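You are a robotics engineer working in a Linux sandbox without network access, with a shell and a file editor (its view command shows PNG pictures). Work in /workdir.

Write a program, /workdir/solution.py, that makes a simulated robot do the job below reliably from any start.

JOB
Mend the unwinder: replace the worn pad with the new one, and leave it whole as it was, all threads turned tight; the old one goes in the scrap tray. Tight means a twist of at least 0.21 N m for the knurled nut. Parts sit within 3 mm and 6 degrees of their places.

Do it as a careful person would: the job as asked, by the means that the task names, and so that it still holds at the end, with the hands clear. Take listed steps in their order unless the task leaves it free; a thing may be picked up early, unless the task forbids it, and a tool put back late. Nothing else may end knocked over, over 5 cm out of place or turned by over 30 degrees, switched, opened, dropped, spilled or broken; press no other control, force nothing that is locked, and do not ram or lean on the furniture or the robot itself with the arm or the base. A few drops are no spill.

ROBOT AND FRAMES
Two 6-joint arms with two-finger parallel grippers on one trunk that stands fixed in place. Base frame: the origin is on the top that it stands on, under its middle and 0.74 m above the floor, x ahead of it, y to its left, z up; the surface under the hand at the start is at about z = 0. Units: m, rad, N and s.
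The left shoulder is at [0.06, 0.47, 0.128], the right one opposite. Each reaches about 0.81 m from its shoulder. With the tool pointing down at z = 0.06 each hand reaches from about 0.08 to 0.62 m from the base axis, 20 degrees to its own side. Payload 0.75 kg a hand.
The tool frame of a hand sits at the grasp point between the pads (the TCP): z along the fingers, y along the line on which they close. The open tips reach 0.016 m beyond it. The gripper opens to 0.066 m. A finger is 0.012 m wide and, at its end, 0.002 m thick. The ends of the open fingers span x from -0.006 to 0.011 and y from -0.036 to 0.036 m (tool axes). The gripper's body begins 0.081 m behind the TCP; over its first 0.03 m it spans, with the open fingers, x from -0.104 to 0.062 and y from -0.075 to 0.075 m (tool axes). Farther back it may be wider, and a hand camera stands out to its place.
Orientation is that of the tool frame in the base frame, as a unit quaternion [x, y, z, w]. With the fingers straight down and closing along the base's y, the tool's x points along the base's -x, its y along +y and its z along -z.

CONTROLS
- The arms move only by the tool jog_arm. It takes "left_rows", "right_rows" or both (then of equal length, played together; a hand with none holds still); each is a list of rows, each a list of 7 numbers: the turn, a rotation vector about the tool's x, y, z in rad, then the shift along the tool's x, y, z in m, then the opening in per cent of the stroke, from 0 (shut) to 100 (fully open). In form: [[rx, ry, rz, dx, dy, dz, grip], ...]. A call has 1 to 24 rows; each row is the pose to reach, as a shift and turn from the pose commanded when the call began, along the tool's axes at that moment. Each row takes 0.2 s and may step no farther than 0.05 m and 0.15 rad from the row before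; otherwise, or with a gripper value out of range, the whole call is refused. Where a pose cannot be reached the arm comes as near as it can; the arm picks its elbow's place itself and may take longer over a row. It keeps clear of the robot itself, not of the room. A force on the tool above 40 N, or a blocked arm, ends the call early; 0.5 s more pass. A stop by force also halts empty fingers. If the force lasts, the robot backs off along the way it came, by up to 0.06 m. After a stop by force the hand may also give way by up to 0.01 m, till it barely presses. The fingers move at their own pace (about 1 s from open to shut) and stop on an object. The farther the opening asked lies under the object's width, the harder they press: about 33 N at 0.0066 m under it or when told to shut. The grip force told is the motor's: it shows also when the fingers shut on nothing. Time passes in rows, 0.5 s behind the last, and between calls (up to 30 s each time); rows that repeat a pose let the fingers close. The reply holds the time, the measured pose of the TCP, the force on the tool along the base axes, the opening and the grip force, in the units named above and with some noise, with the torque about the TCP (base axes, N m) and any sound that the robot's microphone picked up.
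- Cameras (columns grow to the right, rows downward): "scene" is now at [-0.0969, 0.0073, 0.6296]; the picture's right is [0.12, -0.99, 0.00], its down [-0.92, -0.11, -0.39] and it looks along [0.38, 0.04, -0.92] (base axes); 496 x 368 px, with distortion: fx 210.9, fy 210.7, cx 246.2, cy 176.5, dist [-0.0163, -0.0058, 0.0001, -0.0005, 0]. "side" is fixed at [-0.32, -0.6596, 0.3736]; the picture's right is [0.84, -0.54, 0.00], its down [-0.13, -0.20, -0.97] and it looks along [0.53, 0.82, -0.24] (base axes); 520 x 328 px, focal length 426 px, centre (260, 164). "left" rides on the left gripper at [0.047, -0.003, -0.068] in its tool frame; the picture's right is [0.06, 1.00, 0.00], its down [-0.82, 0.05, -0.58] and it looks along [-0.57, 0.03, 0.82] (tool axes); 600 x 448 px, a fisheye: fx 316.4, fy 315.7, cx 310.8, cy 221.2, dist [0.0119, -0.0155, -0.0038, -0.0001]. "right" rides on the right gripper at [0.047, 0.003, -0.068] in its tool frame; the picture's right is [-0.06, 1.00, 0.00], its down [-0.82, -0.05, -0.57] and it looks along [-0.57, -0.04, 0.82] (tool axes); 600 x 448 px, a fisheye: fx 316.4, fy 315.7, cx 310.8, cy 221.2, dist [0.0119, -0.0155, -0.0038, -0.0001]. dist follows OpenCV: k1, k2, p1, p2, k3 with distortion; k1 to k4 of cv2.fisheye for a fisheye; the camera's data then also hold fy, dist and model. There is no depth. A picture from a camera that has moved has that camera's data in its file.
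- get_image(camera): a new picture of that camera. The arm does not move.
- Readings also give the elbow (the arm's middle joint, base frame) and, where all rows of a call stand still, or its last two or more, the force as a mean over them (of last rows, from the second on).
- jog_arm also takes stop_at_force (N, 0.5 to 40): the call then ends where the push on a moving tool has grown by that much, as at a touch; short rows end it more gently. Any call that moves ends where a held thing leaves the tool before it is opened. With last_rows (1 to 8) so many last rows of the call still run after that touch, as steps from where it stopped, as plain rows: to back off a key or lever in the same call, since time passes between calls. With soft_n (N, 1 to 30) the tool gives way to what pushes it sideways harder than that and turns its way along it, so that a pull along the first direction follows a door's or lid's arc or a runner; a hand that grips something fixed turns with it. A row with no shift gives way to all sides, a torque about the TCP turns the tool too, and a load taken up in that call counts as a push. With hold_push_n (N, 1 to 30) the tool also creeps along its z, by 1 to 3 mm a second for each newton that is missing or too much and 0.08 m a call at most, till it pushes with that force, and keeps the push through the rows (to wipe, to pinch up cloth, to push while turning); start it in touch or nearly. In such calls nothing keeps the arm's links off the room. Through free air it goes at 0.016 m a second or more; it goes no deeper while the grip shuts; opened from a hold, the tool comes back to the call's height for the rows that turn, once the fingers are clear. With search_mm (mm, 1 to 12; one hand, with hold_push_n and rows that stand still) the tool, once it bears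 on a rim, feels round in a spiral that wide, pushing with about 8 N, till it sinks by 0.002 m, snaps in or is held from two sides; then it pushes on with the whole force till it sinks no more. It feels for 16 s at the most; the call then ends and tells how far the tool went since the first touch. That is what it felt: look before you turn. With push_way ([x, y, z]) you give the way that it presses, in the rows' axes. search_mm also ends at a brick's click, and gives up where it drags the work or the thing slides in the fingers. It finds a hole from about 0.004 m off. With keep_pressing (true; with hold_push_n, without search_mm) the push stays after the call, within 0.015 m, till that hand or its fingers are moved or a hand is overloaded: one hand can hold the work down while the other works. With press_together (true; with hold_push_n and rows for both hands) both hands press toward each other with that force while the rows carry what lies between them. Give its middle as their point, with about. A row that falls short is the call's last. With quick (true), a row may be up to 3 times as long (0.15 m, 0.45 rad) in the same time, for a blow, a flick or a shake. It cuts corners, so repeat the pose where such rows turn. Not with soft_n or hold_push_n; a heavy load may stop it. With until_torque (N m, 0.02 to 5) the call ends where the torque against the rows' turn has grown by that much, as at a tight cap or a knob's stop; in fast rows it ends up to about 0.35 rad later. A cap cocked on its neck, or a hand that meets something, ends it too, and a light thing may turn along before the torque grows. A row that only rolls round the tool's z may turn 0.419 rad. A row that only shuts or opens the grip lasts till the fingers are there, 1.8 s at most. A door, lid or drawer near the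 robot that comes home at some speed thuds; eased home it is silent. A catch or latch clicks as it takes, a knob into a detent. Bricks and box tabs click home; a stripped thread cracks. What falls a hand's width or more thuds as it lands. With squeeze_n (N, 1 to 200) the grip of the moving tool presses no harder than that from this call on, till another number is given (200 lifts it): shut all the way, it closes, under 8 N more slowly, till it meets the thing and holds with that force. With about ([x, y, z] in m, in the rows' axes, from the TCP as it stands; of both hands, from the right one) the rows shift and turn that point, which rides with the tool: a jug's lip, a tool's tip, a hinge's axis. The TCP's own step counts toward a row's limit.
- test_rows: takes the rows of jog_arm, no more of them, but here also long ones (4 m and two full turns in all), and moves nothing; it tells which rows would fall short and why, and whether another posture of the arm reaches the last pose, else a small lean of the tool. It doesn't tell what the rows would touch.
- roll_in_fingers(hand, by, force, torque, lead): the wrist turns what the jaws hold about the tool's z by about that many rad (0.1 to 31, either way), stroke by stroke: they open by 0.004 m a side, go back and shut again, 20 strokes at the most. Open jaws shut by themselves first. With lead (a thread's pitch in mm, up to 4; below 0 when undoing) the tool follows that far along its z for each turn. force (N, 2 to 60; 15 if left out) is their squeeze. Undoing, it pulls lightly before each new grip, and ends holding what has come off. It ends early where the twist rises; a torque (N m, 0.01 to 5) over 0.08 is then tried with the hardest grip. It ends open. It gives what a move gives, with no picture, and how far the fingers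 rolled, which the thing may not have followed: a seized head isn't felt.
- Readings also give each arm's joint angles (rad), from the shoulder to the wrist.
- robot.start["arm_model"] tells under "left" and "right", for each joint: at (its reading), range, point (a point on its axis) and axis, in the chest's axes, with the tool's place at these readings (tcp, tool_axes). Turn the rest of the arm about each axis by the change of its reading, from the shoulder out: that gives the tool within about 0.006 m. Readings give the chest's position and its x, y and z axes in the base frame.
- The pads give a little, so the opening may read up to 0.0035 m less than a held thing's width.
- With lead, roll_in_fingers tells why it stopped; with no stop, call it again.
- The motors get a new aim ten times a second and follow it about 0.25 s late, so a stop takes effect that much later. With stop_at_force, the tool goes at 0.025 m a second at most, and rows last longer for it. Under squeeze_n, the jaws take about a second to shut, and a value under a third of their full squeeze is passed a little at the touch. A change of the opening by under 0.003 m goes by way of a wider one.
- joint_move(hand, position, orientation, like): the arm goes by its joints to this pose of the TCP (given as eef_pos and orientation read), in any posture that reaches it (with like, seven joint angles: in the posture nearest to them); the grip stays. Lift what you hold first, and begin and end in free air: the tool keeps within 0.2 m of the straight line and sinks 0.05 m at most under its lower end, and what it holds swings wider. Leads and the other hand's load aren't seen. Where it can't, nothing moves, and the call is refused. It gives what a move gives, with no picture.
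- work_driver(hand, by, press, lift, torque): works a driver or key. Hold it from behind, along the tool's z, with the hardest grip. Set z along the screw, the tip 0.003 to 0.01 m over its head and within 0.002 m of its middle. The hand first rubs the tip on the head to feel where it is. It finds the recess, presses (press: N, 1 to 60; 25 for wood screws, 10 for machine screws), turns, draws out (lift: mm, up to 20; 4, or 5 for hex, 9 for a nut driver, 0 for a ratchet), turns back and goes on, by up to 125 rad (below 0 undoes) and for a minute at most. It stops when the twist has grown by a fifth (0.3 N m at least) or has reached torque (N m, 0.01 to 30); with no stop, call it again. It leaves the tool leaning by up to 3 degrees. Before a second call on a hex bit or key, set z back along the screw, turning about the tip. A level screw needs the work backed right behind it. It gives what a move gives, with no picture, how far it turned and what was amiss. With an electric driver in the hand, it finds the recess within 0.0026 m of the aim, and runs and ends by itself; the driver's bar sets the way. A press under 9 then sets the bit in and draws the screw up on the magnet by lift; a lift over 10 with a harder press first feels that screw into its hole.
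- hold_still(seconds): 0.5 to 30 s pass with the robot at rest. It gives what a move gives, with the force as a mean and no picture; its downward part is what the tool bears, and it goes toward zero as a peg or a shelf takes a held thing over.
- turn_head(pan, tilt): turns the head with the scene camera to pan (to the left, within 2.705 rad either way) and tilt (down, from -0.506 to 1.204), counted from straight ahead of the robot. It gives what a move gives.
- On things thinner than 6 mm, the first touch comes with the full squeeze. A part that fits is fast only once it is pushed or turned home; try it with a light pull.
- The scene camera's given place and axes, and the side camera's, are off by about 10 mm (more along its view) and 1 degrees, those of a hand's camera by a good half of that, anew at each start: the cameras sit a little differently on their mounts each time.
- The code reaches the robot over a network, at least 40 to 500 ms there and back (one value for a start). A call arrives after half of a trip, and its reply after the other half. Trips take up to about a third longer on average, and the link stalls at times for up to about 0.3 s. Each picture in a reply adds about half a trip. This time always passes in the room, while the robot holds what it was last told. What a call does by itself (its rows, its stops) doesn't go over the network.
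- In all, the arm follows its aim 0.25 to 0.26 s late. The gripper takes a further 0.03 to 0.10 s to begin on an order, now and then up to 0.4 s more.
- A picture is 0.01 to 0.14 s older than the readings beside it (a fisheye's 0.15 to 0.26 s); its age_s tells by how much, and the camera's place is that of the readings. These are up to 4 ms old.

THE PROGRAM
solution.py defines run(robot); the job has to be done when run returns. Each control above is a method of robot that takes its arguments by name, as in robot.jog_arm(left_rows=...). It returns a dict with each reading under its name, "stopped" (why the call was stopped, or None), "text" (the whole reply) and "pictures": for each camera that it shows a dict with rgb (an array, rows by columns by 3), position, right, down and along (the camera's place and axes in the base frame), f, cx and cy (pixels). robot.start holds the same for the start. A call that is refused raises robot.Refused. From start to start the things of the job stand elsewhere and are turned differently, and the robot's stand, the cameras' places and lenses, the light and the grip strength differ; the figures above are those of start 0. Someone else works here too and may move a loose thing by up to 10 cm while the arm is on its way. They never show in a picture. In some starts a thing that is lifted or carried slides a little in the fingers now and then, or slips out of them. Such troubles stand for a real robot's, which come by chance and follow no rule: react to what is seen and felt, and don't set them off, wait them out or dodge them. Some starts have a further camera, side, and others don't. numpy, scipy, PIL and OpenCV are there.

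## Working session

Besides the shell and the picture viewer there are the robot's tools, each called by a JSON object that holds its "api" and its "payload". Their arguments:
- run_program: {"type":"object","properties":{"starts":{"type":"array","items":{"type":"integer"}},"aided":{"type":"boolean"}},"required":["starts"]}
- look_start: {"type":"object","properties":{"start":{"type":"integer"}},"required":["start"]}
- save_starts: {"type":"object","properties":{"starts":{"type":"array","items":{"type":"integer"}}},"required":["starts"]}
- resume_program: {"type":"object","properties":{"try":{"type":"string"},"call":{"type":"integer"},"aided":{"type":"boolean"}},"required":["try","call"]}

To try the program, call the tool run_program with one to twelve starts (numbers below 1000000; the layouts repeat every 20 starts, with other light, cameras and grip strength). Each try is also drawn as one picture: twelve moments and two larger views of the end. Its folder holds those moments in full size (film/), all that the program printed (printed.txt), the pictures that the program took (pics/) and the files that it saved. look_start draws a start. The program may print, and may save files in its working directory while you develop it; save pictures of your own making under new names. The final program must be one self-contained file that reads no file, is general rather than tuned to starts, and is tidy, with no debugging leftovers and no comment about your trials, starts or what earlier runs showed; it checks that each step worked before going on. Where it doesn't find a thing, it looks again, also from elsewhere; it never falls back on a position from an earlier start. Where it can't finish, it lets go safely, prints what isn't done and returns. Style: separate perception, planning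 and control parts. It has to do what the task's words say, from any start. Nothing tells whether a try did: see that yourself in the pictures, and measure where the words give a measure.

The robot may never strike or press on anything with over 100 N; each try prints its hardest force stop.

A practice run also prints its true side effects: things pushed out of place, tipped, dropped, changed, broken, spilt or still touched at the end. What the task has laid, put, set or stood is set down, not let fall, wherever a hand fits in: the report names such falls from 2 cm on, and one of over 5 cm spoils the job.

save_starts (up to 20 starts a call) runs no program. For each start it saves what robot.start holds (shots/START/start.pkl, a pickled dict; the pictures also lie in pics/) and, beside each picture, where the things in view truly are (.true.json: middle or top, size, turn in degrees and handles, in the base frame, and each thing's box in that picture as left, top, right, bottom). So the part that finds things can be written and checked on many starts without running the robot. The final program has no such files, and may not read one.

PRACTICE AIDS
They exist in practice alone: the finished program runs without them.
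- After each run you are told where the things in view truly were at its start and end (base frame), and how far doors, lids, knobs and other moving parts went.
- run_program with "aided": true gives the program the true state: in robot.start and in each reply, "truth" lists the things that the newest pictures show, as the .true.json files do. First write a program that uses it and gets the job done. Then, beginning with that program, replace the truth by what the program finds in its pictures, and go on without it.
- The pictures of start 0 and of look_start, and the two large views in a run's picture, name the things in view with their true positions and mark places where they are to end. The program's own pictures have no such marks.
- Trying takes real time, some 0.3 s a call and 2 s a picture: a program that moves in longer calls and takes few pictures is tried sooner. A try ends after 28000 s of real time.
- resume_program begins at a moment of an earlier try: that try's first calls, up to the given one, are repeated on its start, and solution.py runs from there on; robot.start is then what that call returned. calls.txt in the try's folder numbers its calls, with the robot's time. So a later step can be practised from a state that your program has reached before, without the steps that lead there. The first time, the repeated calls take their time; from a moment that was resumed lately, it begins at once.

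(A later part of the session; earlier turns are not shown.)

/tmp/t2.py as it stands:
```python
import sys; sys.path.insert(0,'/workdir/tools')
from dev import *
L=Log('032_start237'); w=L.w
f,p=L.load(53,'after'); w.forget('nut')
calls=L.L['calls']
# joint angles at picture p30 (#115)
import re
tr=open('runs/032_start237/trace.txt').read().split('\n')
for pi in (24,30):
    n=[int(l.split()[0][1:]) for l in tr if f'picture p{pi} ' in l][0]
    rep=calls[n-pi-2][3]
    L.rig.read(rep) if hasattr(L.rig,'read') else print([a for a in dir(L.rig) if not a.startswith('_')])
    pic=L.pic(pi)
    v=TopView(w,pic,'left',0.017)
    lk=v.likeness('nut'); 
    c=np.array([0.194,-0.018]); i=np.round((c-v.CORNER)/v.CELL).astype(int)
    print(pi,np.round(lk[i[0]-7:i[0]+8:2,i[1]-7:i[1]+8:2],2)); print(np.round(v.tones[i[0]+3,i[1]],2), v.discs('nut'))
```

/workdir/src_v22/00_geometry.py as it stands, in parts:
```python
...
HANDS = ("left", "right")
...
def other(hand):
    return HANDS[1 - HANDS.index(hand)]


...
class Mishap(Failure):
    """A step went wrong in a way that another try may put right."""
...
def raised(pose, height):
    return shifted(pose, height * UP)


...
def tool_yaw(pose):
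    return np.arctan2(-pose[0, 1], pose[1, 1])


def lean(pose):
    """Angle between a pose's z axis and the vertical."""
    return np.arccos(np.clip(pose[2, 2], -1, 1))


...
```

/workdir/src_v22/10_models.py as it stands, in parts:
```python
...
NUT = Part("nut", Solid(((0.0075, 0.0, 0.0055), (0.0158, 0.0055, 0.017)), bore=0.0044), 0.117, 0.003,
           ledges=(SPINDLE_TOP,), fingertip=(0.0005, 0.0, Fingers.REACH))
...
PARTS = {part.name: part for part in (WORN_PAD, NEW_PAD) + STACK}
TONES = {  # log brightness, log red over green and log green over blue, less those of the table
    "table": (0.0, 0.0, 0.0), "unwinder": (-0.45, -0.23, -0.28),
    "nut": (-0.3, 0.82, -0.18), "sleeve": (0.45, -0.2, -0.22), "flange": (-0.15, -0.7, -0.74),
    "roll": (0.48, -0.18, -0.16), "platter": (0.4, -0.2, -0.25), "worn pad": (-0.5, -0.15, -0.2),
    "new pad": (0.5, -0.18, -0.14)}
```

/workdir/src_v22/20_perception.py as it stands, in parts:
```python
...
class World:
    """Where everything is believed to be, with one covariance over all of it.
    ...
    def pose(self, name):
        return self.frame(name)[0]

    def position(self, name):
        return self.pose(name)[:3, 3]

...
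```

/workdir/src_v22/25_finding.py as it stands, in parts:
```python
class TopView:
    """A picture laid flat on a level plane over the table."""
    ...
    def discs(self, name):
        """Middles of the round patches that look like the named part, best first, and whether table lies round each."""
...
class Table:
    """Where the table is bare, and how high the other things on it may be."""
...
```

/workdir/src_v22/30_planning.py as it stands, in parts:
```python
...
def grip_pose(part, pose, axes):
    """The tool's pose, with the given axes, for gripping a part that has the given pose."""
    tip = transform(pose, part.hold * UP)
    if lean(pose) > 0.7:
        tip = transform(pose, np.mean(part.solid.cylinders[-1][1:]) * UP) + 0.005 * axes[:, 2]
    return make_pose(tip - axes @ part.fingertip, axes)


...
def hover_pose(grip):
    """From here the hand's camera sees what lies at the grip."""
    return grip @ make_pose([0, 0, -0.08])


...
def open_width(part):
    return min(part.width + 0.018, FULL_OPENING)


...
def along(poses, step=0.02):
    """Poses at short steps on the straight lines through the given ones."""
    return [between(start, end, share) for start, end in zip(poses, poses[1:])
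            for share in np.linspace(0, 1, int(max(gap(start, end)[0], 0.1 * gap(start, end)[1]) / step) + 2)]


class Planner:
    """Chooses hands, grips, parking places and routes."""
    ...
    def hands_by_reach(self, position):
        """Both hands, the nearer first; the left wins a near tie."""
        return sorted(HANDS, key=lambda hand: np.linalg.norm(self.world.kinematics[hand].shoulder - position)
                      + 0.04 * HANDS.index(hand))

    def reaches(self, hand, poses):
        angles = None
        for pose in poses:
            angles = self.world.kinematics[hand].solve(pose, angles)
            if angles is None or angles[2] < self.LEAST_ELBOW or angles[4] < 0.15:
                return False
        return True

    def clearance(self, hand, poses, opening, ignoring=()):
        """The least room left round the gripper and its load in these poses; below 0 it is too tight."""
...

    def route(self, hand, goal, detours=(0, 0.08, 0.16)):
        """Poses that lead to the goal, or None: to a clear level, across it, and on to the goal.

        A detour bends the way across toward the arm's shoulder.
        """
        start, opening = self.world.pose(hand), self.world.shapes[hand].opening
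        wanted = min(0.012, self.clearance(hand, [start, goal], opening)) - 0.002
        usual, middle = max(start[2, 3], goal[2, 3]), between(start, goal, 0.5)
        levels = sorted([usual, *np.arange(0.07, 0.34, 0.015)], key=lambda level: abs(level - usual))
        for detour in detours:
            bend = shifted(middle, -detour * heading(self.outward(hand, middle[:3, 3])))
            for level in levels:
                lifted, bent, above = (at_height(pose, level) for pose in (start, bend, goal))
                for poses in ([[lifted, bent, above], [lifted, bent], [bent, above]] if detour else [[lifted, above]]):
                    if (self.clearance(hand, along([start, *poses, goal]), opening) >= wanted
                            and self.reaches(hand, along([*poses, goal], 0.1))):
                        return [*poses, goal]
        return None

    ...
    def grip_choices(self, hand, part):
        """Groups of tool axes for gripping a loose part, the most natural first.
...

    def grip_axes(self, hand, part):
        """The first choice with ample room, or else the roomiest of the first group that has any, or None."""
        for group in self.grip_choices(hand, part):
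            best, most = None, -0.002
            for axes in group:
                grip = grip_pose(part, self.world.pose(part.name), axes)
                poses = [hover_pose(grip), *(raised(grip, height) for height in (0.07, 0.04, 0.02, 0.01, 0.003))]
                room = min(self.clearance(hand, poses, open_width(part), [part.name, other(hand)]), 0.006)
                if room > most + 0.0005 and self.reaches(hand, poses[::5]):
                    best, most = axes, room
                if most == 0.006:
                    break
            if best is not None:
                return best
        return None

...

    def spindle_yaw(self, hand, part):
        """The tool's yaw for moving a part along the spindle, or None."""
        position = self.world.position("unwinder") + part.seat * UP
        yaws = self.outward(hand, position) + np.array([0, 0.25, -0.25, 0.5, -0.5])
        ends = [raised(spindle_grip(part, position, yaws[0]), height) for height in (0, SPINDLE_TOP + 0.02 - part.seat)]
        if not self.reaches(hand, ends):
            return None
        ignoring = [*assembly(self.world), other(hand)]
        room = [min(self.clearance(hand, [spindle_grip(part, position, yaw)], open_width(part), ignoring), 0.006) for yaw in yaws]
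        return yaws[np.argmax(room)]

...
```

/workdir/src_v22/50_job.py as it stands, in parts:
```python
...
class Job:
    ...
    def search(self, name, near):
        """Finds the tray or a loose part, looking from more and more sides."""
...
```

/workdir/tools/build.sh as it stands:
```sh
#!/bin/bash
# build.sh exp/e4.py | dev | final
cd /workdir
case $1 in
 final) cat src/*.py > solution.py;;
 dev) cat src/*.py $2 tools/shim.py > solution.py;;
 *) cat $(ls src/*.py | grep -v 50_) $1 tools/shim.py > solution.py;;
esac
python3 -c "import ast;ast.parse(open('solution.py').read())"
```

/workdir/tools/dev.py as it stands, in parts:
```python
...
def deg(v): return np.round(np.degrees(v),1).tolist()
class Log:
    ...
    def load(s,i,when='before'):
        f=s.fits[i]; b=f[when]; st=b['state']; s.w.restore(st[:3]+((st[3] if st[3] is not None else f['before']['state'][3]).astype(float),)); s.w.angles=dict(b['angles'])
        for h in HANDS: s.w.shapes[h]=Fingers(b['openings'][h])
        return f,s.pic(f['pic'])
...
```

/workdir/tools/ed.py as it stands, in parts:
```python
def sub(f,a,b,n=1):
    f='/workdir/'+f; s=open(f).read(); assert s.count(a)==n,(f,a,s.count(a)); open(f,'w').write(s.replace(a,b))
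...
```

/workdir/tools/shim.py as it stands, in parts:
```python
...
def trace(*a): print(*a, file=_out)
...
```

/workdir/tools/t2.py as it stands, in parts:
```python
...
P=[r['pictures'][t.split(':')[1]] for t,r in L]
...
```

```bash
cd /workdir && sed -i "s/L.rig.read(rep) if.*/L.rig.reading.update(rep); [w.read_arm(h,L.rig.angles(h),L.rig.opening(h)) for h in HANDS]/" /tmp/t2.py && python3 /tmp/t2.py
```

```text
24 [[0.   0.   0.   0.   0.   0.   0.   0.  ]
 [0.   0.   0.   0.   0.   0.   0.   0.  ]
 [0.02 0.09 0.07 0.01 0.   0.   0.   0.  ]
 [0.06 0.1  0.45 0.   0.06 0.07 0.02 0.  ]
 [0.07 0.13 0.09 0.13 0.08 0.1  0.02 0.  ]
 [0.01 0.09 0.1  0.11 0.09 0.04 0.04 0.  ]
 [0.01 0.01 0.01 0.06 0.05 0.02 0.01 0.01]
 [0.01 0.01 0.01 0.01 0.01 0.01 0.01 0.01]]
[ 0.26  0.41 -0.14] (array([[0.381, 0.084, 0.017]]), array([False]))
30 [[0.   0.01 0.   0.   0.   0.   0.   0.  ]
 [0.   0.01 0.06 0.06 0.05 0.21 0.   0.  ]
 [0.   0.08 0.08 0.06 0.07 0.06 0.09 0.01]
 [0.   0.1  0.09 0.   0.1  0.09 0.04 0.  ]
 [0.   0.08 0.1  0.08 0.1  0.08 0.01 0.  ]
 [0.   0.01 0.09 0.1  0.1  0.56 0.04 0.  ]
 [0.01 0.01 0.01 0.03 0.08 0.05 0.   0.  ]
 [0.01 0.01 0.01 0.01 0.01 0.01 0.01 0.01]]
[ 0.22  0.38 -0.13] (array([[0.42 , 0.015, 0.017]]), array([False]))
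```

```bash
cd /workdir && cat > /tmp/t3.py <<'E'
import sys,os; sys.path.insert(0,'/workdir/tools')
from dev import *
from multiprocessing import Pool
def one(run):
    L=Log(run); w=L.w; out=[]; seen=set()
    for i,f in enumerate(L.fits):
        if len(f['names'])==1 and f['names'][0] in PARTS and f['share']>0.75 and f['pic'] not in seen and f['pic'] is not None:
            n=f['names'][0]
            if f['after']['state'][0].get(n,0) is not None and f['after']['state'][1].get(n,0) is not None: continue
            f,pic=L.load(i,'after')
            if w.parents[n] is not None or lean(w.pose(n))>0.1: continue
            seen.add(f['pic']); part=PARTS[n]; rise=max(part.solid.cylinders)[2]+w.position(n)[2]
            v=TopView(w,pic,f['camera'],rise)
            d=np.linalg.norm(v.PLACES-w.position(n)[:2],axis=2); m=(d>part.solid.bore+0.002)&(d<0.85*part.solid.radius)&v.shown
            if m.sum()<5: continue
            ds=v.discs(n)[0]; hit=len(ds)>0 and np.linalg.norm((ds-w.position(n))[:,:2],axis=1).min()<0.008
            out.append((n,f['camera']=='scene',*np.median(v.tones[m],axis=0),hit,w.position(World.CAMERAS[f['camera']])[2],run,f['pic']))
    return out
runs=[r for r in sorted(os.listdir('runs')) if r[:3] in('026','028','031','032','024','025') and os.path.exists(f'runs/{r}/log.pkl')]
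print(len(runs),os.cpu_count())
with Pool(4) as p: R=sum(p.map(one,runs),[])
pickle.dump(R,open('/tmp/tones.pkl','wb'))
for n in PARTS:
    A=np.array([r[2:6] for r in R if r[0]==n],float)
    if len(A): print(n,len(A),'hit',A[:,3].mean().round(2),TONES[n],*[np.round(np.percentile(A[:,k],[2,10,50,90,98]),2) for k in range(3)])
E
time python3 /tmp/t3.py
```

```text
49 2
real	0m3.164s
user	0m2.378s
sys	0m2.607s
```

```bash
cd /workdir && sed -i "/f\['after'\]\['state'\]\[0\].get/d" /tmp/t3.py && sed -i 's/Pool(4)/Pool(2)/' /tmp/t3.py && time OMP_NUM_THREADS=1 OPENBLAS_NUM_THREADS=1 python3 /tmp/t3.py
```

```text
49 2
worn pad 69 hit 1.0 (-0.5, -0.15, -0.2) [-0.64 -0.61 -0.48 -0.27 -0.23] [-0.19 -0.18 -0.17 -0.15 -0.15] [-0.26 -0.25 -0.23 -0.19 -0.17]
new pad 228 hit 0.96 (0.5, -0.18, -0.14) [0.17 0.32 0.57 0.73 0.81] [-0.24 -0.2  -0.18 -0.08 -0.03] [-0.24 -0.16 -0.12 -0.03  0.  ]
platter 167 hit 0.97 (0.4, -0.2, -0.25) [0.27 0.42 0.52 0.64 0.69] [-0.21 -0.21 -0.19 -0.13 -0.06] [-0.26 -0.25 -0.23 -0.15 -0.1 ]
roll 188 hit 0.99 (0.48, -0.18, -0.16) [0.31 0.4  0.64 0.8  0.91] [-0.25 -0.23 -0.19 -0.14 -0.12] [-0.3  -0.26 -0.19 -0.11 -0.1 ]
flange 132 hit 0.98 (-0.15, -0.7, -0.74) [-0.13 -0.09 -0.03  0.03  0.09] [-0.75 -0.73 -0.66 -0.49 -0.46] [-0.75 -0.74 -0.68 -0.57 -0.55]
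sleeve 159 hit 0.98 (0.45, -0.2, -0.22) [0.27 0.38 0.61 0.76 1.  ] [-0.25 -0.23 -0.2  -0.16 -0.13] [-0.34 -0.29 -0.22 -0.16 -0.11]
nut 150 hit 1.0 (-0.3, 0.82, -0.18) [-0.47 -0.25 -0.16  0.04  0.2 ] [0.51 0.56 0.77 0.87 0.95] [-0.19 -0.19 -0.17 -0.15 -0.08]
real	1m18.180s
user	2m7.131s
sys	0m7.720s
```

```bash
cd /workdir && cat tools/ed.py && python3 - <<'E'
import sys; sys.path.insert(0,'tools')
from ed import *
sub(m,'"nut": (-0.3, 0.82, -0.18)','"nut": (-0.1, 0.68, -0.16)')
sub(p,'''    def route(self, hand, goal, detours=(0, 0.08, 0.16)):''','''    def route(self, hand, goal, detours=(0, 0.08, 0.16), ignoring=()):''')
sub(p,'''self.clearance(hand, [start, goal], opening)) - 0.002''','''self.clearance(hand, [start, goal], opening, ignoring)) - 0.002''')
sub(p,'''along([start, *poses, goal]), opening) >= wanted''','''along([start, *poses, goal]), opening, ignoring) >= wanted''')
s=open(p).read()
a=s.index('    def grip_axes('); b=s.index('    def spindle_yaw(')
s=s[:a]+'''    def grip_axes(self, hand, part, choices):
        """The first choice with ample room, or else the roomiest, or None."""
        best, most = None, -0.002
        for axes in choices:
            grip = grip_pose(part, self.world.pose(part.name), axes)
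            poses = [hover_pose(grip), *(raised(grip, height) for height in (0.07, 0.04, 0.02, 0.01, 0.003))]
            room = min(self.clearance(hand, poses, open_width(part), [part.name, other(hand)]), 0.006)
            if (room > most + 0.0005 and self.reaches(hand, poses[::5])
                    and self.route(hand, poses[0], ignoring=[other(hand)])):
                best, most = axes, room
            if most == 0.006:
                break
        return best

    def choose_grip(self, part, target):
        """The hand and the tool's axes for taking a loose part to the tray, the unwinder or a free place."""
        hands = [hand for hand in self.hands_by_reach(self.world.position("tray" if target == "tray" else part.name))
                 if target != "unwinder" or self.spindle_yaw(hand, part) is not None]
        for groups in zip(*(self.grip_choices(hand, part) for hand in hands)):
            for hand, choices in zip(hands, groups):
                axes = self.grip_axes(hand, part, choices)
                if axes is not None:
                    return hand, axes
        raise Mishap(f"no hand can get at the {part.name}")

'''+s[b:]
open(p,'w').write(s)
E
cat > /tmp/t1.py <<'E'
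import sys,time; sys.path.insert(0,'/workdir/tools')
from dev import *
L=Log('032_start237')
f,p=L.load(51,'after'); w=L.w
tb=Table(w,p); P=Planner(w,tb)
t=time.time(); h,ax=P.choose_grip(NUT,'table'); print(h,deg(tool_yaw(ax)),deg(np.pi-lean(ax)),time.time()-t)
for h in HANDS:
  for g in P.grip_choices(h,NUT):
    t=time.time(); ax=P.grip_axes(h,NUT,g); print(h,None if ax is None else deg(tool_yaw(ax)),time.time()-t)
E
python3 /tmp/t1.py; python3 /tmp/t2.py | grep array;  OMP_NUM_THREADS=1 python3 tools/fake.py 0 2 3 4 7 12 | cut -c1-230
```

```text
def sub(f,a,b,n=1):
    f='/workdir/'+f; s=open(f).read(); assert s.count(a)==n,(f,a,s.count(a)); open(f,'w').write(s.replace(a,b))
def span(f,a,b,new):
    f='/workdir/'+f; s=open(f).read(); assert s.count(a)==1,(a,s.count(a)); i=s.index(a); j=s.index(b,i+1) if b else len(s); open(f,'w').write(s[:i]+new+s[j:])
g,m,e,f,p,c,j=['src/'+n+'.py' for n in ('00_geometry','10_models','20_perception','25_finding','30_planning','40_control','50_job')]
right 82.7 20.1 4.692667007446289
left None 0.11685442924499512
left None 4.100189208984375
right None 0.12415838241577148
right 82.7 0.40199947357177734
[ 0.26  0.41 -0.14] (array([[ 0.195, -0.021,  0.017],
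       [ 0.381,  0.084,  0.017]]), array([ True, False]))
[ 0.22  0.38 -0.13] (array([[ 0.195, -0.018,  0.017]]), array([ True]))
0 l[28 35] l[ 5 20] l[38 35] l[30 45] l[43 49] T[0.0, 0.0]0/5.5/72.0 r[ 19 -21]14 l-57 l0 l0 * l0 l0 l0 3.0
2 l[35 15] l[32 22] l[24 28] l[11 23] l[37 33] T[0.0, 0.0]0/5.5/80.6 r[ 30 -22] l-5 l0 l0 l0 l0 l0 1.6
3 r[ 25 -22] r[ 12 -23] r[ 36 -31] r[  5 -17] r[ 34 -45] T[8.0, -8.0]-34/0.6/7.1 r[ 22 -34] l-11 r0 r0 r0 r0 r0 1.8
4 l[20 11] l[38 20] l[28 20] l[44 26] l[13 20] T[0.0, 0.0]0/5.5/80.5 r[ 40 -22] l-17 l0 l0 l0 l0 l0 * 2.8
7 l[20 25] l[13 26] l[ 4 20] l[25 32] l[30 47] T[0.0, 0.0]0/5.5/15.6 r[ 20 -27] l-11 l0 l0 l0 l0 l0 1.9
12 l[29 10] l[ 7 16] l[29 32] l[41 37] l[30 46] T[0.0, 0.0]0/5.5/13.8 r[ 24 -29] l-11 l0 l0 l0 l0 l0 2.1
```

```bash
cd /workdir && tools/build.sh dev exp/sab2.py
```

```text
(no output)
```

{"api": "run_program", "payload": {"starts": [237,239,244,247], "aided": true}}

```text
start 237: the program ran to its end; ended at 1758 s after 969 calls; force stops 0; side effects: none; picture: runs/033_start237/film.png
truly, at the start (base frame, m): new pad middle [0.152, 0.191, 0.005], turned 129.0 degrees; spool platter middle [0.14, 0.05, 0.055], turned -90.0 degrees; sticker roll middle [0.14, 0.05, 0.06], turned -90.0 degrees; top flange middle [0.14, 0.05, 0.089], turned -90.0 degrees; spacer sleeve middle [0.14, 0.05, 0.108], turned -90.0 degrees; knurled nut middle [0.14, 0.05, 0.125], turned -90.0 degrees; pad tray top [0.19, -0.22, 0.004], turned -90.0 degrees; unwinder leaflet middle [0.438, -0.024, 0.133], turned -80.0 degrees; scrap tray middle [0.19, -0.22, 0.013], turned -90.0 degrees
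truly, at the end (base frame, m): new pad middle [0.14, 0.05, 0.031], turned 140.0 degrees; spool platter middle [0.14, 0.051, 0.055], turned -82.0 degrees; sticker roll middle [0.14, 0.05, 0.06], turned -125.0 degrees; top flange middle [0.14, 0.049, 0.089], turned -88.0 degrees; spacer sleeve middle [0.14, 0.049, 0.108], turned 22.0 degrees; knurled nut middle [0.14, 0.05, 0.125], turned 178.0 degrees; worn pad middle [0.19, -0.219, 0.009], turned -170.0 degrees; pad tray top [0.19, -0.22, 0.004], turned -90.0 degrees; scrap tray middle [0.19, -0.22, 0.013], turned -90.0 degrees
DROP nut on the spindle
Trying again: dropped on purpose.
Trying again: on purpose.
Trying again: on purpose.
Trying again: on purpose.
Trying again: on purpose.
Trying again: on purpose.
Trying again: on purpose.
DROP new pad 0.139 0.069
Trying again: dropped on purpose.
DROP platter 0.509 0.153
Trying again: dropped on purpose.
DROP roll 0.27 0.197
Trying again: dropped on purpose.
Trying again: the roll lay askew in the fingers.
Trying again: on purpose.
Trying again: on purpose.
DROP sleeve 0.084 0.177
Trying again: dropped on purpose.
Trying again: the sleeve lay askew in the fingers.
Trying again: no hand can get at the sleeve.
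Trying again: the sleeve lay askew in the fingers.
Trying again: the left hand was stopped (out of reach).
Trying again: the sleeve lay askew in the fingers.
Trying again: on purpose.
Trying again: on purpose.
The nut is tight, at about 0.36 N m.
The unwinder is mended, and the worn pad is in the scrap tray.

start 239: the program ran to its end; ended at 1574 s after 891 calls; force stops 0; side effects: none; picture: runs/033_start239/film.png
truly, at the start (base frame, m): new pad middle [0.171, 0.131, 0.005], turned -106.0 degrees; spool platter middle [0.19, 0.0, 0.055], turned -90.0 degrees; sticker roll middle [0.19, 0.0, 0.06], turned -90.0 degrees; top flange middle [0.19, 0.0, 0.089], turned -90.0 degrees; spacer sleeve middle [0.19, 0.0, 0.108], turned -90.0 degrees; knurled nut middle [0.19, 0.0, 0.125], turned -90.0 degrees; pad tray top [0.24, -0.27, 0.004], turned -90.0 degrees; unwinder leaflet middle [0.474, 0.011, 0.133], turned -96.0 degrees; scrap tray middle [0.24, -0.27, 0.013], turned -90.0 degrees
truly, at the end (base frame, m): new pad middle [0.19, 0.0, 0.031], turned -101.0 degrees; spool platter middle [0.19, -0.001, 0.055], turned -85.0 degrees; sticker roll middle [0.19, -0.001, 0.06], turned -13.0 degrees; top flange middle [0.19, -0.001, 0.089], turned -88.0 degrees; spacer sleeve middle [0.191, 0.0, 0.108], turned -87.0 degrees; knurled nut middle [0.19, 0.0, 0.125], turned 180.0 degrees; worn pad middle [0.244, -0.269, 0.009], turned -165.0 degrees; pad tray top [0.241, -0.269, 0.004], turned -90.0 degrees; scrap tray middle [0.241, -0.269, 0.013], turned -90.0 degrees
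DROP nut on the spindle
Trying again: dropped on purpose.
Trying again: on purpose.
Trying again: on purpose.
Trying again: on purpose.
Trying again: on purpose.
Trying again: on purpose.
Trying again: on purpose.
DROP new pad 0.056 0.171
Trying again: dropped on purpose.
DROP platter 0.246 0.135
Trying again: dropped on purpose.
DROP roll 0.079 0.197
Trying again: dropped on purpose.
Trying again: the roll lay askew in the fingers.
Trying again: the roll is no longer under the hand.
Trying again: on purpose.
Trying again: on purpose.
DROP sleeve 0.196 0.177
Trying again: dropped on purpose.
Trying again: on purpose.
Trying again: on purpose.
The nut is tight, at about 0.35 N m.
The unwinder is mended, and the worn pad is in the scrap tray.

start 244: the program ran to its end; ended at 1677 s after 915 calls; force stops 0; side effects: none; picture: runs/033_start244/film.png
truly, at the start (base frame, m): new pad middle [0.464, 0.012, 0.005], turned -64.0 degrees; spool platter middle [0.34, 0.05, 0.055], turned -90.0 degrees; sticker roll middle [0.34, 0.05, 0.06], turned -90.0 degrees; top flange middle [0.34, 0.05, 0.089], turned -90.0 degrees; spacer sleeve middle [0.34, 0.05, 0.108], turned -90.0 degrees; knurled nut middle [0.34, 0.05, 0.125], turned -90.0 degrees; pad tray top [0.39, -0.22, 0.004], turned -90.0 degrees; scrap tray middle [0.39, -0.22, 0.013], turned -90.0 degrees; unwinder leaflet middle [0.636, 0.125, 0.133], turned -94.0 degrees
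truly, at the end (base frame, m): new pad middle [0.34, 0.051, 0.031], turned -32.0 degrees; spool platter middle [0.34, 0.05, 0.055], turned -92.0 degrees; sticker roll middle [0.34, 0.049, 0.06], turned -90.0 degrees; top flange middle [0.34, 0.049, 0.089], turned -92.0 degrees; spacer sleeve middle [0.34, 0.05, 0.108], turned -95.0 degrees; knurled nut middle [0.34, 0.05, 0.125], turned 138.0 degrees; worn pad middle [0.394, -0.22, 0.009], turned -151.0 degrees; pad tray top [0.39, -0.22, 0.004], turned -90.0 degrees; scrap tray middle [0.39, -0.22, 0.013], turned -90.0 degrees
DROP nut on the spindle
Trying again: dropped on purpose.
Trying again: on purpose.
Trying again: on purpose.
Trying again: on purpose.
Trying again: on purpose.
Trying again: on purpose.
Trying again: on purpose.
DROP new pad 0.122 0.173
Trying again: dropped on purpose.
Trying again: the fingers did not close on the new pad.
Trying again: no hand can get at the new pad.
Trying again: no hand can get at the new pad.
Trying again: no hand can get at the new pad.
DROP platter 0.249 0.139
Trying again: dropped on purpose.
DROP roll 0.197 0.167
Trying again: dropped on purpose.
Trying again: on purpose.
Trying again: on purpose.
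DROP sleeve 0.152 0.173
Trying again: dropped on purpose.
Trying again: the nut lay askew in the fingers.
Trying again: the nut lay askew in the fingers.
Trying again: on purpose.
Trying again: on purpose.
The nut is tight, at about 0.36 N m.
The unwinder is mended, and the worn pad is in the scrap tray.

start 247: the program ran to its end; ended at 1699 s after 849 calls; force stops 0; side effects: none; picture: runs/033_start247/film.png
truly, at the start (base frame, m): new pad middle [0.133, 0.128, 0.005], turned -119.0 degrees; spool platter middle [0.14, 0.0, 0.055], turned -90.0 degrees; sticker roll middle [0.14, 0.0, 0.06], turned -90.0 degrees; top flange middle [0.14, 0.0, 0.089], turned -90.0 degrees; spacer sleeve middle [0.14, 0.0, 0.108], turned -90.0 degrees; knurled nut middle [0.14, 0.0, 0.125], turned -90.0 degrees; pad tray top [0.19, -0.27, 0.004], turned -90.0 degrees; unwinder leaflet middle [0.397, 0.17, 0.133], turned -105.0 degrees; scrap tray middle [0.19, -0.27, 0.013], turned -90.0 degrees
truly, at the end (base frame, m): new pad middle [0.14, -0.001, 0.031], turned -109.0 degrees; spool platter middle [0.14, 0.0, 0.055], turned 157.0 degrees; sticker roll middle [0.14, -0.002, 0.06], turned -35.0 degrees; top flange middle [0.14, -0.001, 0.089], turned -88.0 degrees; spacer sleeve middle [0.141, 0.0, 0.108], turned -74.0 degrees; knurled nut middle [0.14, 0.0, 0.125], turned -56.0 degrees; worn pad middle [0.195, -0.27, 0.009], turned -170.0 degrees; pad tray top [0.192, -0.27, 0.004], turned -90.0 degrees; scrap tray middle [0.192, -0.27, 0.013], turned -90.0 degrees; unwinder leaflet middle [0.397, 0.17, 0.133], turned -105.0 degrees
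DROP nut on the spindle
Trying again: dropped on purpose.
Trying again: on purpose.
Trying again: on purpose.
Trying again: on purpose.
Trying again: on purpose.
Trying again: on purpose.
Trying again: on purpose.
DROP new pad 0.129 0.154
Trying again: dropped on purpose.
DROP platter 0.384 0.192
Trying again: dropped on purpose.
DROP roll 0.233 0.197
Trying again: dropped on purpose.
Trying again: on purpose.
Trying again: on purpose.
DROP sleeve 0.231 0.177
Trying again: dropped on purpose.
Trying again: on purpose.
Trying again: on purpose.
The nut is tight, at about 0.36 N m.
The unwinder is mended, and the worn pad is in the scrap tray.
```

```bash
cd /workdir && python3 - <<'E'
import re
t=open('runs/033_start244/trace.txt').read().split('\n')
i=[k for k,l in enumerate(t) if 'did not close on the new pad' in l][0]
j=[k for k,l in enumerate(t) if l.startswith('== start_on_spindle') and k>i][0]
for l in t[i-28:j]:
    if l.startswith('    f') and 'share 0.' in l and float(re.search(r'share ([\d.]+)',l)[1])<0.5: continue
    print(l[:170])
E
```

```text
== pick_up new pad unwinder
#348 t=637.2  left 22 at [216.1, 469.6, 316.9] yaw -0.1 lean 1.5 open 66.4 F [1.0, -1.0, -1.4] Mz 0.15
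#349 t=638.5  right 3 at [220.4, -474.2, 314.6] yaw -0.1 lean 1.5 open 65.0 F [0.6, -1.3, -0.9] Mz 0.09
#350 t=644.0  right 21 at [309.0, -276.3, 98.7] yaw 80.0 lean 1.1 open 65.0 F [-6.6, -5.0, -1.0] Mz -0.14
#351 t=648.9  right 21 at [419.7, -34.8, 92.9] yaw 177.6 lean 1.5 open 65.0 F [-4.7, -6.6, -2.5] Mz 0.03
#352 picture p103 right
    f320 p103 right new pad share 0.86 moved 4.4 0.4 mid [423.4, -34.2, 5.6] tilt [7.9, -0.5] true ([423.0, -34.0, 9.0], 9)
    f321 p103 right new pad share 0.92 moved 6.0 0.5 mid [425.8, -35.9, 5.0] tilt [0.0, 0.0] true ([423.0, -34.0, 9.0], 9)
#353 t=652.2  right 7 at [420.2, -36.3, 38.5] yaw 177.2 lean 0.5 open 65.0 F [-6.2, -7.7, -2.8] Mz -0.01
#354 picture p104 right
    f322 p104 right new pad share 0.70 moved 0.7 0.4 mid [426.4, -35.4, 5.0] tilt [0.0, 0.0] true ([423.0, -34.0, 9.0], 9)
#355 t=654.2  right 4 at [422.1, -34.5, 36.7] yaw 177.5 lean 0.5 open 65.0 F [-1.9, -3.2, -1.0] Mz 0.01
#356 t=656.3  right 6 at [424.1, -32.8, 25.9] yaw 177.2 lean 0.6 open 65.0 F [-0.9, -1.8, -0.2] Mz 0.0
#357 picture p105 right
    f323 p105 right new pad share 0.62 moved 0.3 0.4 mid [427.0, -34.7, 5.0] tilt [0.0, 0.0] true ([423.0, -34.0, 9.0], 9)
#358 t=658.5  right 4 at [424.9, -31.4, 26.2] yaw 177.5 lean 1.1 open 65.0 F [-4.6, -3.9, -0.2] Mz 0.03
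#359 t=660.0  right 4 at [425.5, -31.3, 26.2] yaw 177.3 lean 1.2 open 65.0 F [-5.0, -6.3, 0.4] Mz -0.04
#360 t=661.6  right 4 at [425.3, -31.5, 25.9] yaw 177.3 lean 1.1 open 65.0 F [-4.5, -4.9, 0.1] Mz 0.05
#361 t=663.1  right 4 at [424.9, -31.4, 27.4] yaw 177.6 lean 1.0 open 65.0 F [-11.7, -14.3, -1.6] Mz 0.02
#362 t=664.7  right 4 at [425.5, -31.3, 26.2] yaw 177.3 lean 1.1 open 65.0 F [-6.3, -7.7, 0.3] Mz -0.03
#363 t=666.2  right 4 at [424.3, -32.7, 23.5] yaw 177.3 lean 0.7 open 65.0 F [-6.2, -7.8, -0.4] Mz 0.03
#364 t=668.3  right 3 at [425.3, -32.6, 24.1] yaw 177.2 lean 0.9 open 46.8 F [3.0, 3.9, 0.7] Mz -0.05 STOPPED stopped in row 3 (right hand): the held thing left the tool;
!! Mishap the fingers did not close on the new pad
== recover new pad
#365 t=670.0  right 3 at [425.6, -32.9, 24.1] yaw 177.2 lean 1.0 open 65.8 F [-1.1, -2.1, 0.0] Mz 0.02
#366 t=672.5  right 9 at [426.0, -31.8, 84.3] yaw 177.3 lean 1.2 open 65.8 F [8.5, 10.6, 0.9] Mz -0.03
#367 t=674.8  right 7 at [426.2, -32.4, 85.5] yaw 53.9 lean 1.2 open 65.8 F [0.4, 0.8, -1.2] Mz 0.09
#368 t=679.7  left 21 at [255.7, 183.0, 153.1] yaw -56.1 lean 41.6 open 66.4 F [0.2, 2.6, -3.3] Mz -0.07
#369 picture p106 left
    f324 p106 left unwinder share 0.89 moved 7.6 0.8
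#370 t=683.9  right 14 at [265.9, -86.9, 165.9] yaw 61.3 lean 43.6 open 65.8 F [-0.3, 2.1, 1.0] Mz -0.03
#371 picture p107 right
    f325 p107 right unwinder share 0.85 moved 4.4 0.4
== search new pad 
#372 t=687.4  right 12 at [371.3, -102.8, 166.8] yaw 50.1 lean 5.3 open 65.8 F [0.9, 0.5, -0.1] Mz -0.03
#373 picture p108 right
    f326 p108 right new pad share 0.75 moved 3.5 0.3 mid [432.4, -28.4, 5.0] tilt [0.0, 0.0] true ([425.0, -27.0, 9.0], 9)
    f329 p108 right new pad share 0.94 moved 2.9 6.6 mid [431.9, -29.4, 5.5] tilt [7.1, -0.2] true ([425.0, -27.0, 9.0], 9)
== pick_up new pad unwinder
!! Mishap no hand can get at the new pad
== recover new pad
== search new pad 
#374 t=690.0  right 6 at [373.7, -97.8, 169.6] yaw 50.2 lean 5.8 open 65.8 F [-1.8, -1.4, -1.7] Mz -0.05
#375 picture p109 right
    f330 p109 right new pad share 0.79 moved 2.5 0.1 mid [432.7, -28.8, 5.0] tilt [0.0, 0.0] true ([425.0, -27.0, 9.0], 9)
    f333 p109 right new pad share 0.94 moved 1.3 6.7 mid [432.0, -30.0, 5.6] tilt [7.2, 0.1] true ([425.0, -27.0, 9.0], 9)
== pick_up new pad unwinder
!! Mishap no hand can get at the new pad
== recover new pad
#376 picture p110 left
    f334 p110 left unwinder share 0.89 moved 1.2 0.1
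#377 t=694.2  right 12 at [268.0, -86.9, 159.7] yaw 61.6 lean 43.0 open 65.8 F [-0.8, 1.7, -1.8] Mz -0.04
#378 picture p111 right
    f335 p111 right unwinder share 0.83 moved 1.4 0.1
== search new pad 
#379 t=697.8  right 12 at [374.7, -99.7, 170.2] yaw 49.6 lean 5.5 open 65.8 F [-2.7, -4.0, -2.3] Mz 0.02
#380 picture p112 right
    f336 p112 right new pad share 0.73 moved 2.8 0.2 mid [432.3, -28.6, 5.0] tilt [0.0, 0.0] true ([425.0, -27.0, 9.0], 9)
    f338 p112 right new pad share 0.94 moved 2.4 6.7 mid [431.8, -29.7, 5.7] tilt [7.2, 0.4] true ([425.0, -27.0, 9.0], 9)
== pick_up new pad unwinder
!! Mishap no hand can get at the new pad
== recover new pad
== search new pad 
#381 t=700.3  right 6 at [371.6, -95.3, 168.8] yaw 50.3 lean 5.9 open 65.8 F [3.4, 4.3, 0.9] Mz 0.03
#382 picture p113 right
    f339 p113 right new pad share 0.70 moved 2.5 0.1 mid [432.7, -28.7, 5.0] tilt [0.0, 0.0] true ([425.0, -27.0, 9.0], 9)
    f341 p113 right new pad share 0.90 moved 1.2 6.5 mid [432.2, -29.6, 5.3] tilt [7.0, -0.0] true ([425.0, -27.0, 9.0], 9)
    f342 p113 right new pad share 0.87 moved 6.5 13.1 mid [430.4, -30.1, 12.1] tilt [9.7, 0.5] true ([425.0, -27.0, 9.0], 9)
    f343 p113 right new pad share 0.81 moved 6.2 17.8 mid [431.0, -31.6, 12.1] tilt [8.5, 2.3] true ([425.0, -27.0, 9.0], 9)
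    f344 p113 right new pad share 0.86 moved 8.0 24.3 mid [433.1, -31.3, 11.4] tilt [5.9, 3.1] true ([425.0, -27.0, 9.0], 9)
    f345 p113 right new pad share 0.62 moved 7.5 13.4 mid [433.8, -28.9, 11.9] tilt [-10.4, 3.4] true ([425.0, -27.0, 9.0], 9)
    f346 p113 right new pad share 0.90 moved 9.9 26.6 mid [434.1, -27.2, 11.3] tilt [6.6, -1.4] true ([425.0, -27.0, 9.0], 9)
    f347 p113 right new pad share 0.87 moved 8.2 18.8 mid [431.6, -28.0, 11.7] tilt [8.9, -1.6] true ([425.0, -27.0, 9.0], 9)
== pick_up new pad unwinder
#383 t=702.6  right 3 at [372.6, -94.6, 173.5] yaw 50.2 lean 6.7 open 65.8 F [3.3, 3.8, 1.2] Mz -0.03
#384 t=706.0  right 13 at [391.8, -47.5, 96.2] yaw 27.1 lean 31.7 open 65.8 F [-0.3, 1.0, -0.2] Mz -0.06
#385 picture p114 right
    f348 p114 right new pad share 0.83 moved 6.6 1.3 mid [431.9, -25.7, 12.1] tilt [8.0, -0.6] true ([425.0, -27.0, 9.0], 9)
#386 t=709.0  right 8 at [429.9, -30.0, 49.8] yaw 26.6 lean 31.3 open 65.8 F [-2.1, -4.1, -2.0] Mz 0.01
#387 picture p115 right
    f350 p115 right new pad share 0.88 moved 1.6 0.7 mid [431.5, -26.1, 12.3] tilt [8.4, -0.4] true ([425.0, -27.0, 9.0], 9)
#388 t=711.1  right 4 at [428.5, -26.7, 48.4] yaw 27.5 lean 31.6 open 65.8 F [-0.1, 0.5, -0.9] Mz -0.05
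#389 t=712.6  right 4 at [427.2, -29.1, 47.1] yaw 27.2 lean 30.8 open 65.8 F [-2.0, -2.4, -0.5] Mz -0.02
#390 t=714.5  right 6 at [426.9, -27.1, 30.0] yaw 27.3 lean 32.0 open 65.8 F [-0.5, -0.5, 0.0] Mz -0.02
#391 picture p116 right
    f351 p116 right new pad share 0.66 moved 0.9 0.1 mid [431.4, -25.8, 12.3] tilt [8.4, -0.5] true ([425.0, -27.0, 9.0], 9)
#392 t=716.6  right 4 at [427.3, -29.8, 28.3] yaw 26.7 lean 32.0 open 65.8 F [-2.6, -4.4, 0.0] Mz 0.05
#393 t=718.1  right 4 at [426.3, -29.0, 28.0] yaw 27.1 lean 31.8 open 65.8 F [-1.7, -1.7, 0.7] Mz -0.11
#394 t=719.6  right 3 at [426.3, -29.0, 28.0] yaw 27.1 lean 31.8 open 52.7 F [0.2, 0.0, 0.5] Mz 0.0
#395 t=721.7  right 7 at [426.3, -28.6, 48.9] yaw 27.1 lean 31.5 open 52.7 F [3.8, 4.6, -1.9] Mz -0.1
#396 picture p117 right
    f352 p117 right new pad share 0.69 moved 0.5 0.7 mid [431.4, -26.1, 32.8] tilt [8.8, 0.4] true ([425.0, -27.0, 30.0], 9)
    f353 p117 right new pad share 0.74 moved 1.2 0.8 mid [431.2, -26.1, 32.9] tilt [8.8, 0.5] true ([425.0, -27.0, 30.0], 9)
    f354 p117 right new pad share 0.67 moved 6.1 0.5 mid [432.0, -25.8, 32.4] tilt [8.4, 0.2] true ([425.0, -27.0, 30.0], 9)
```

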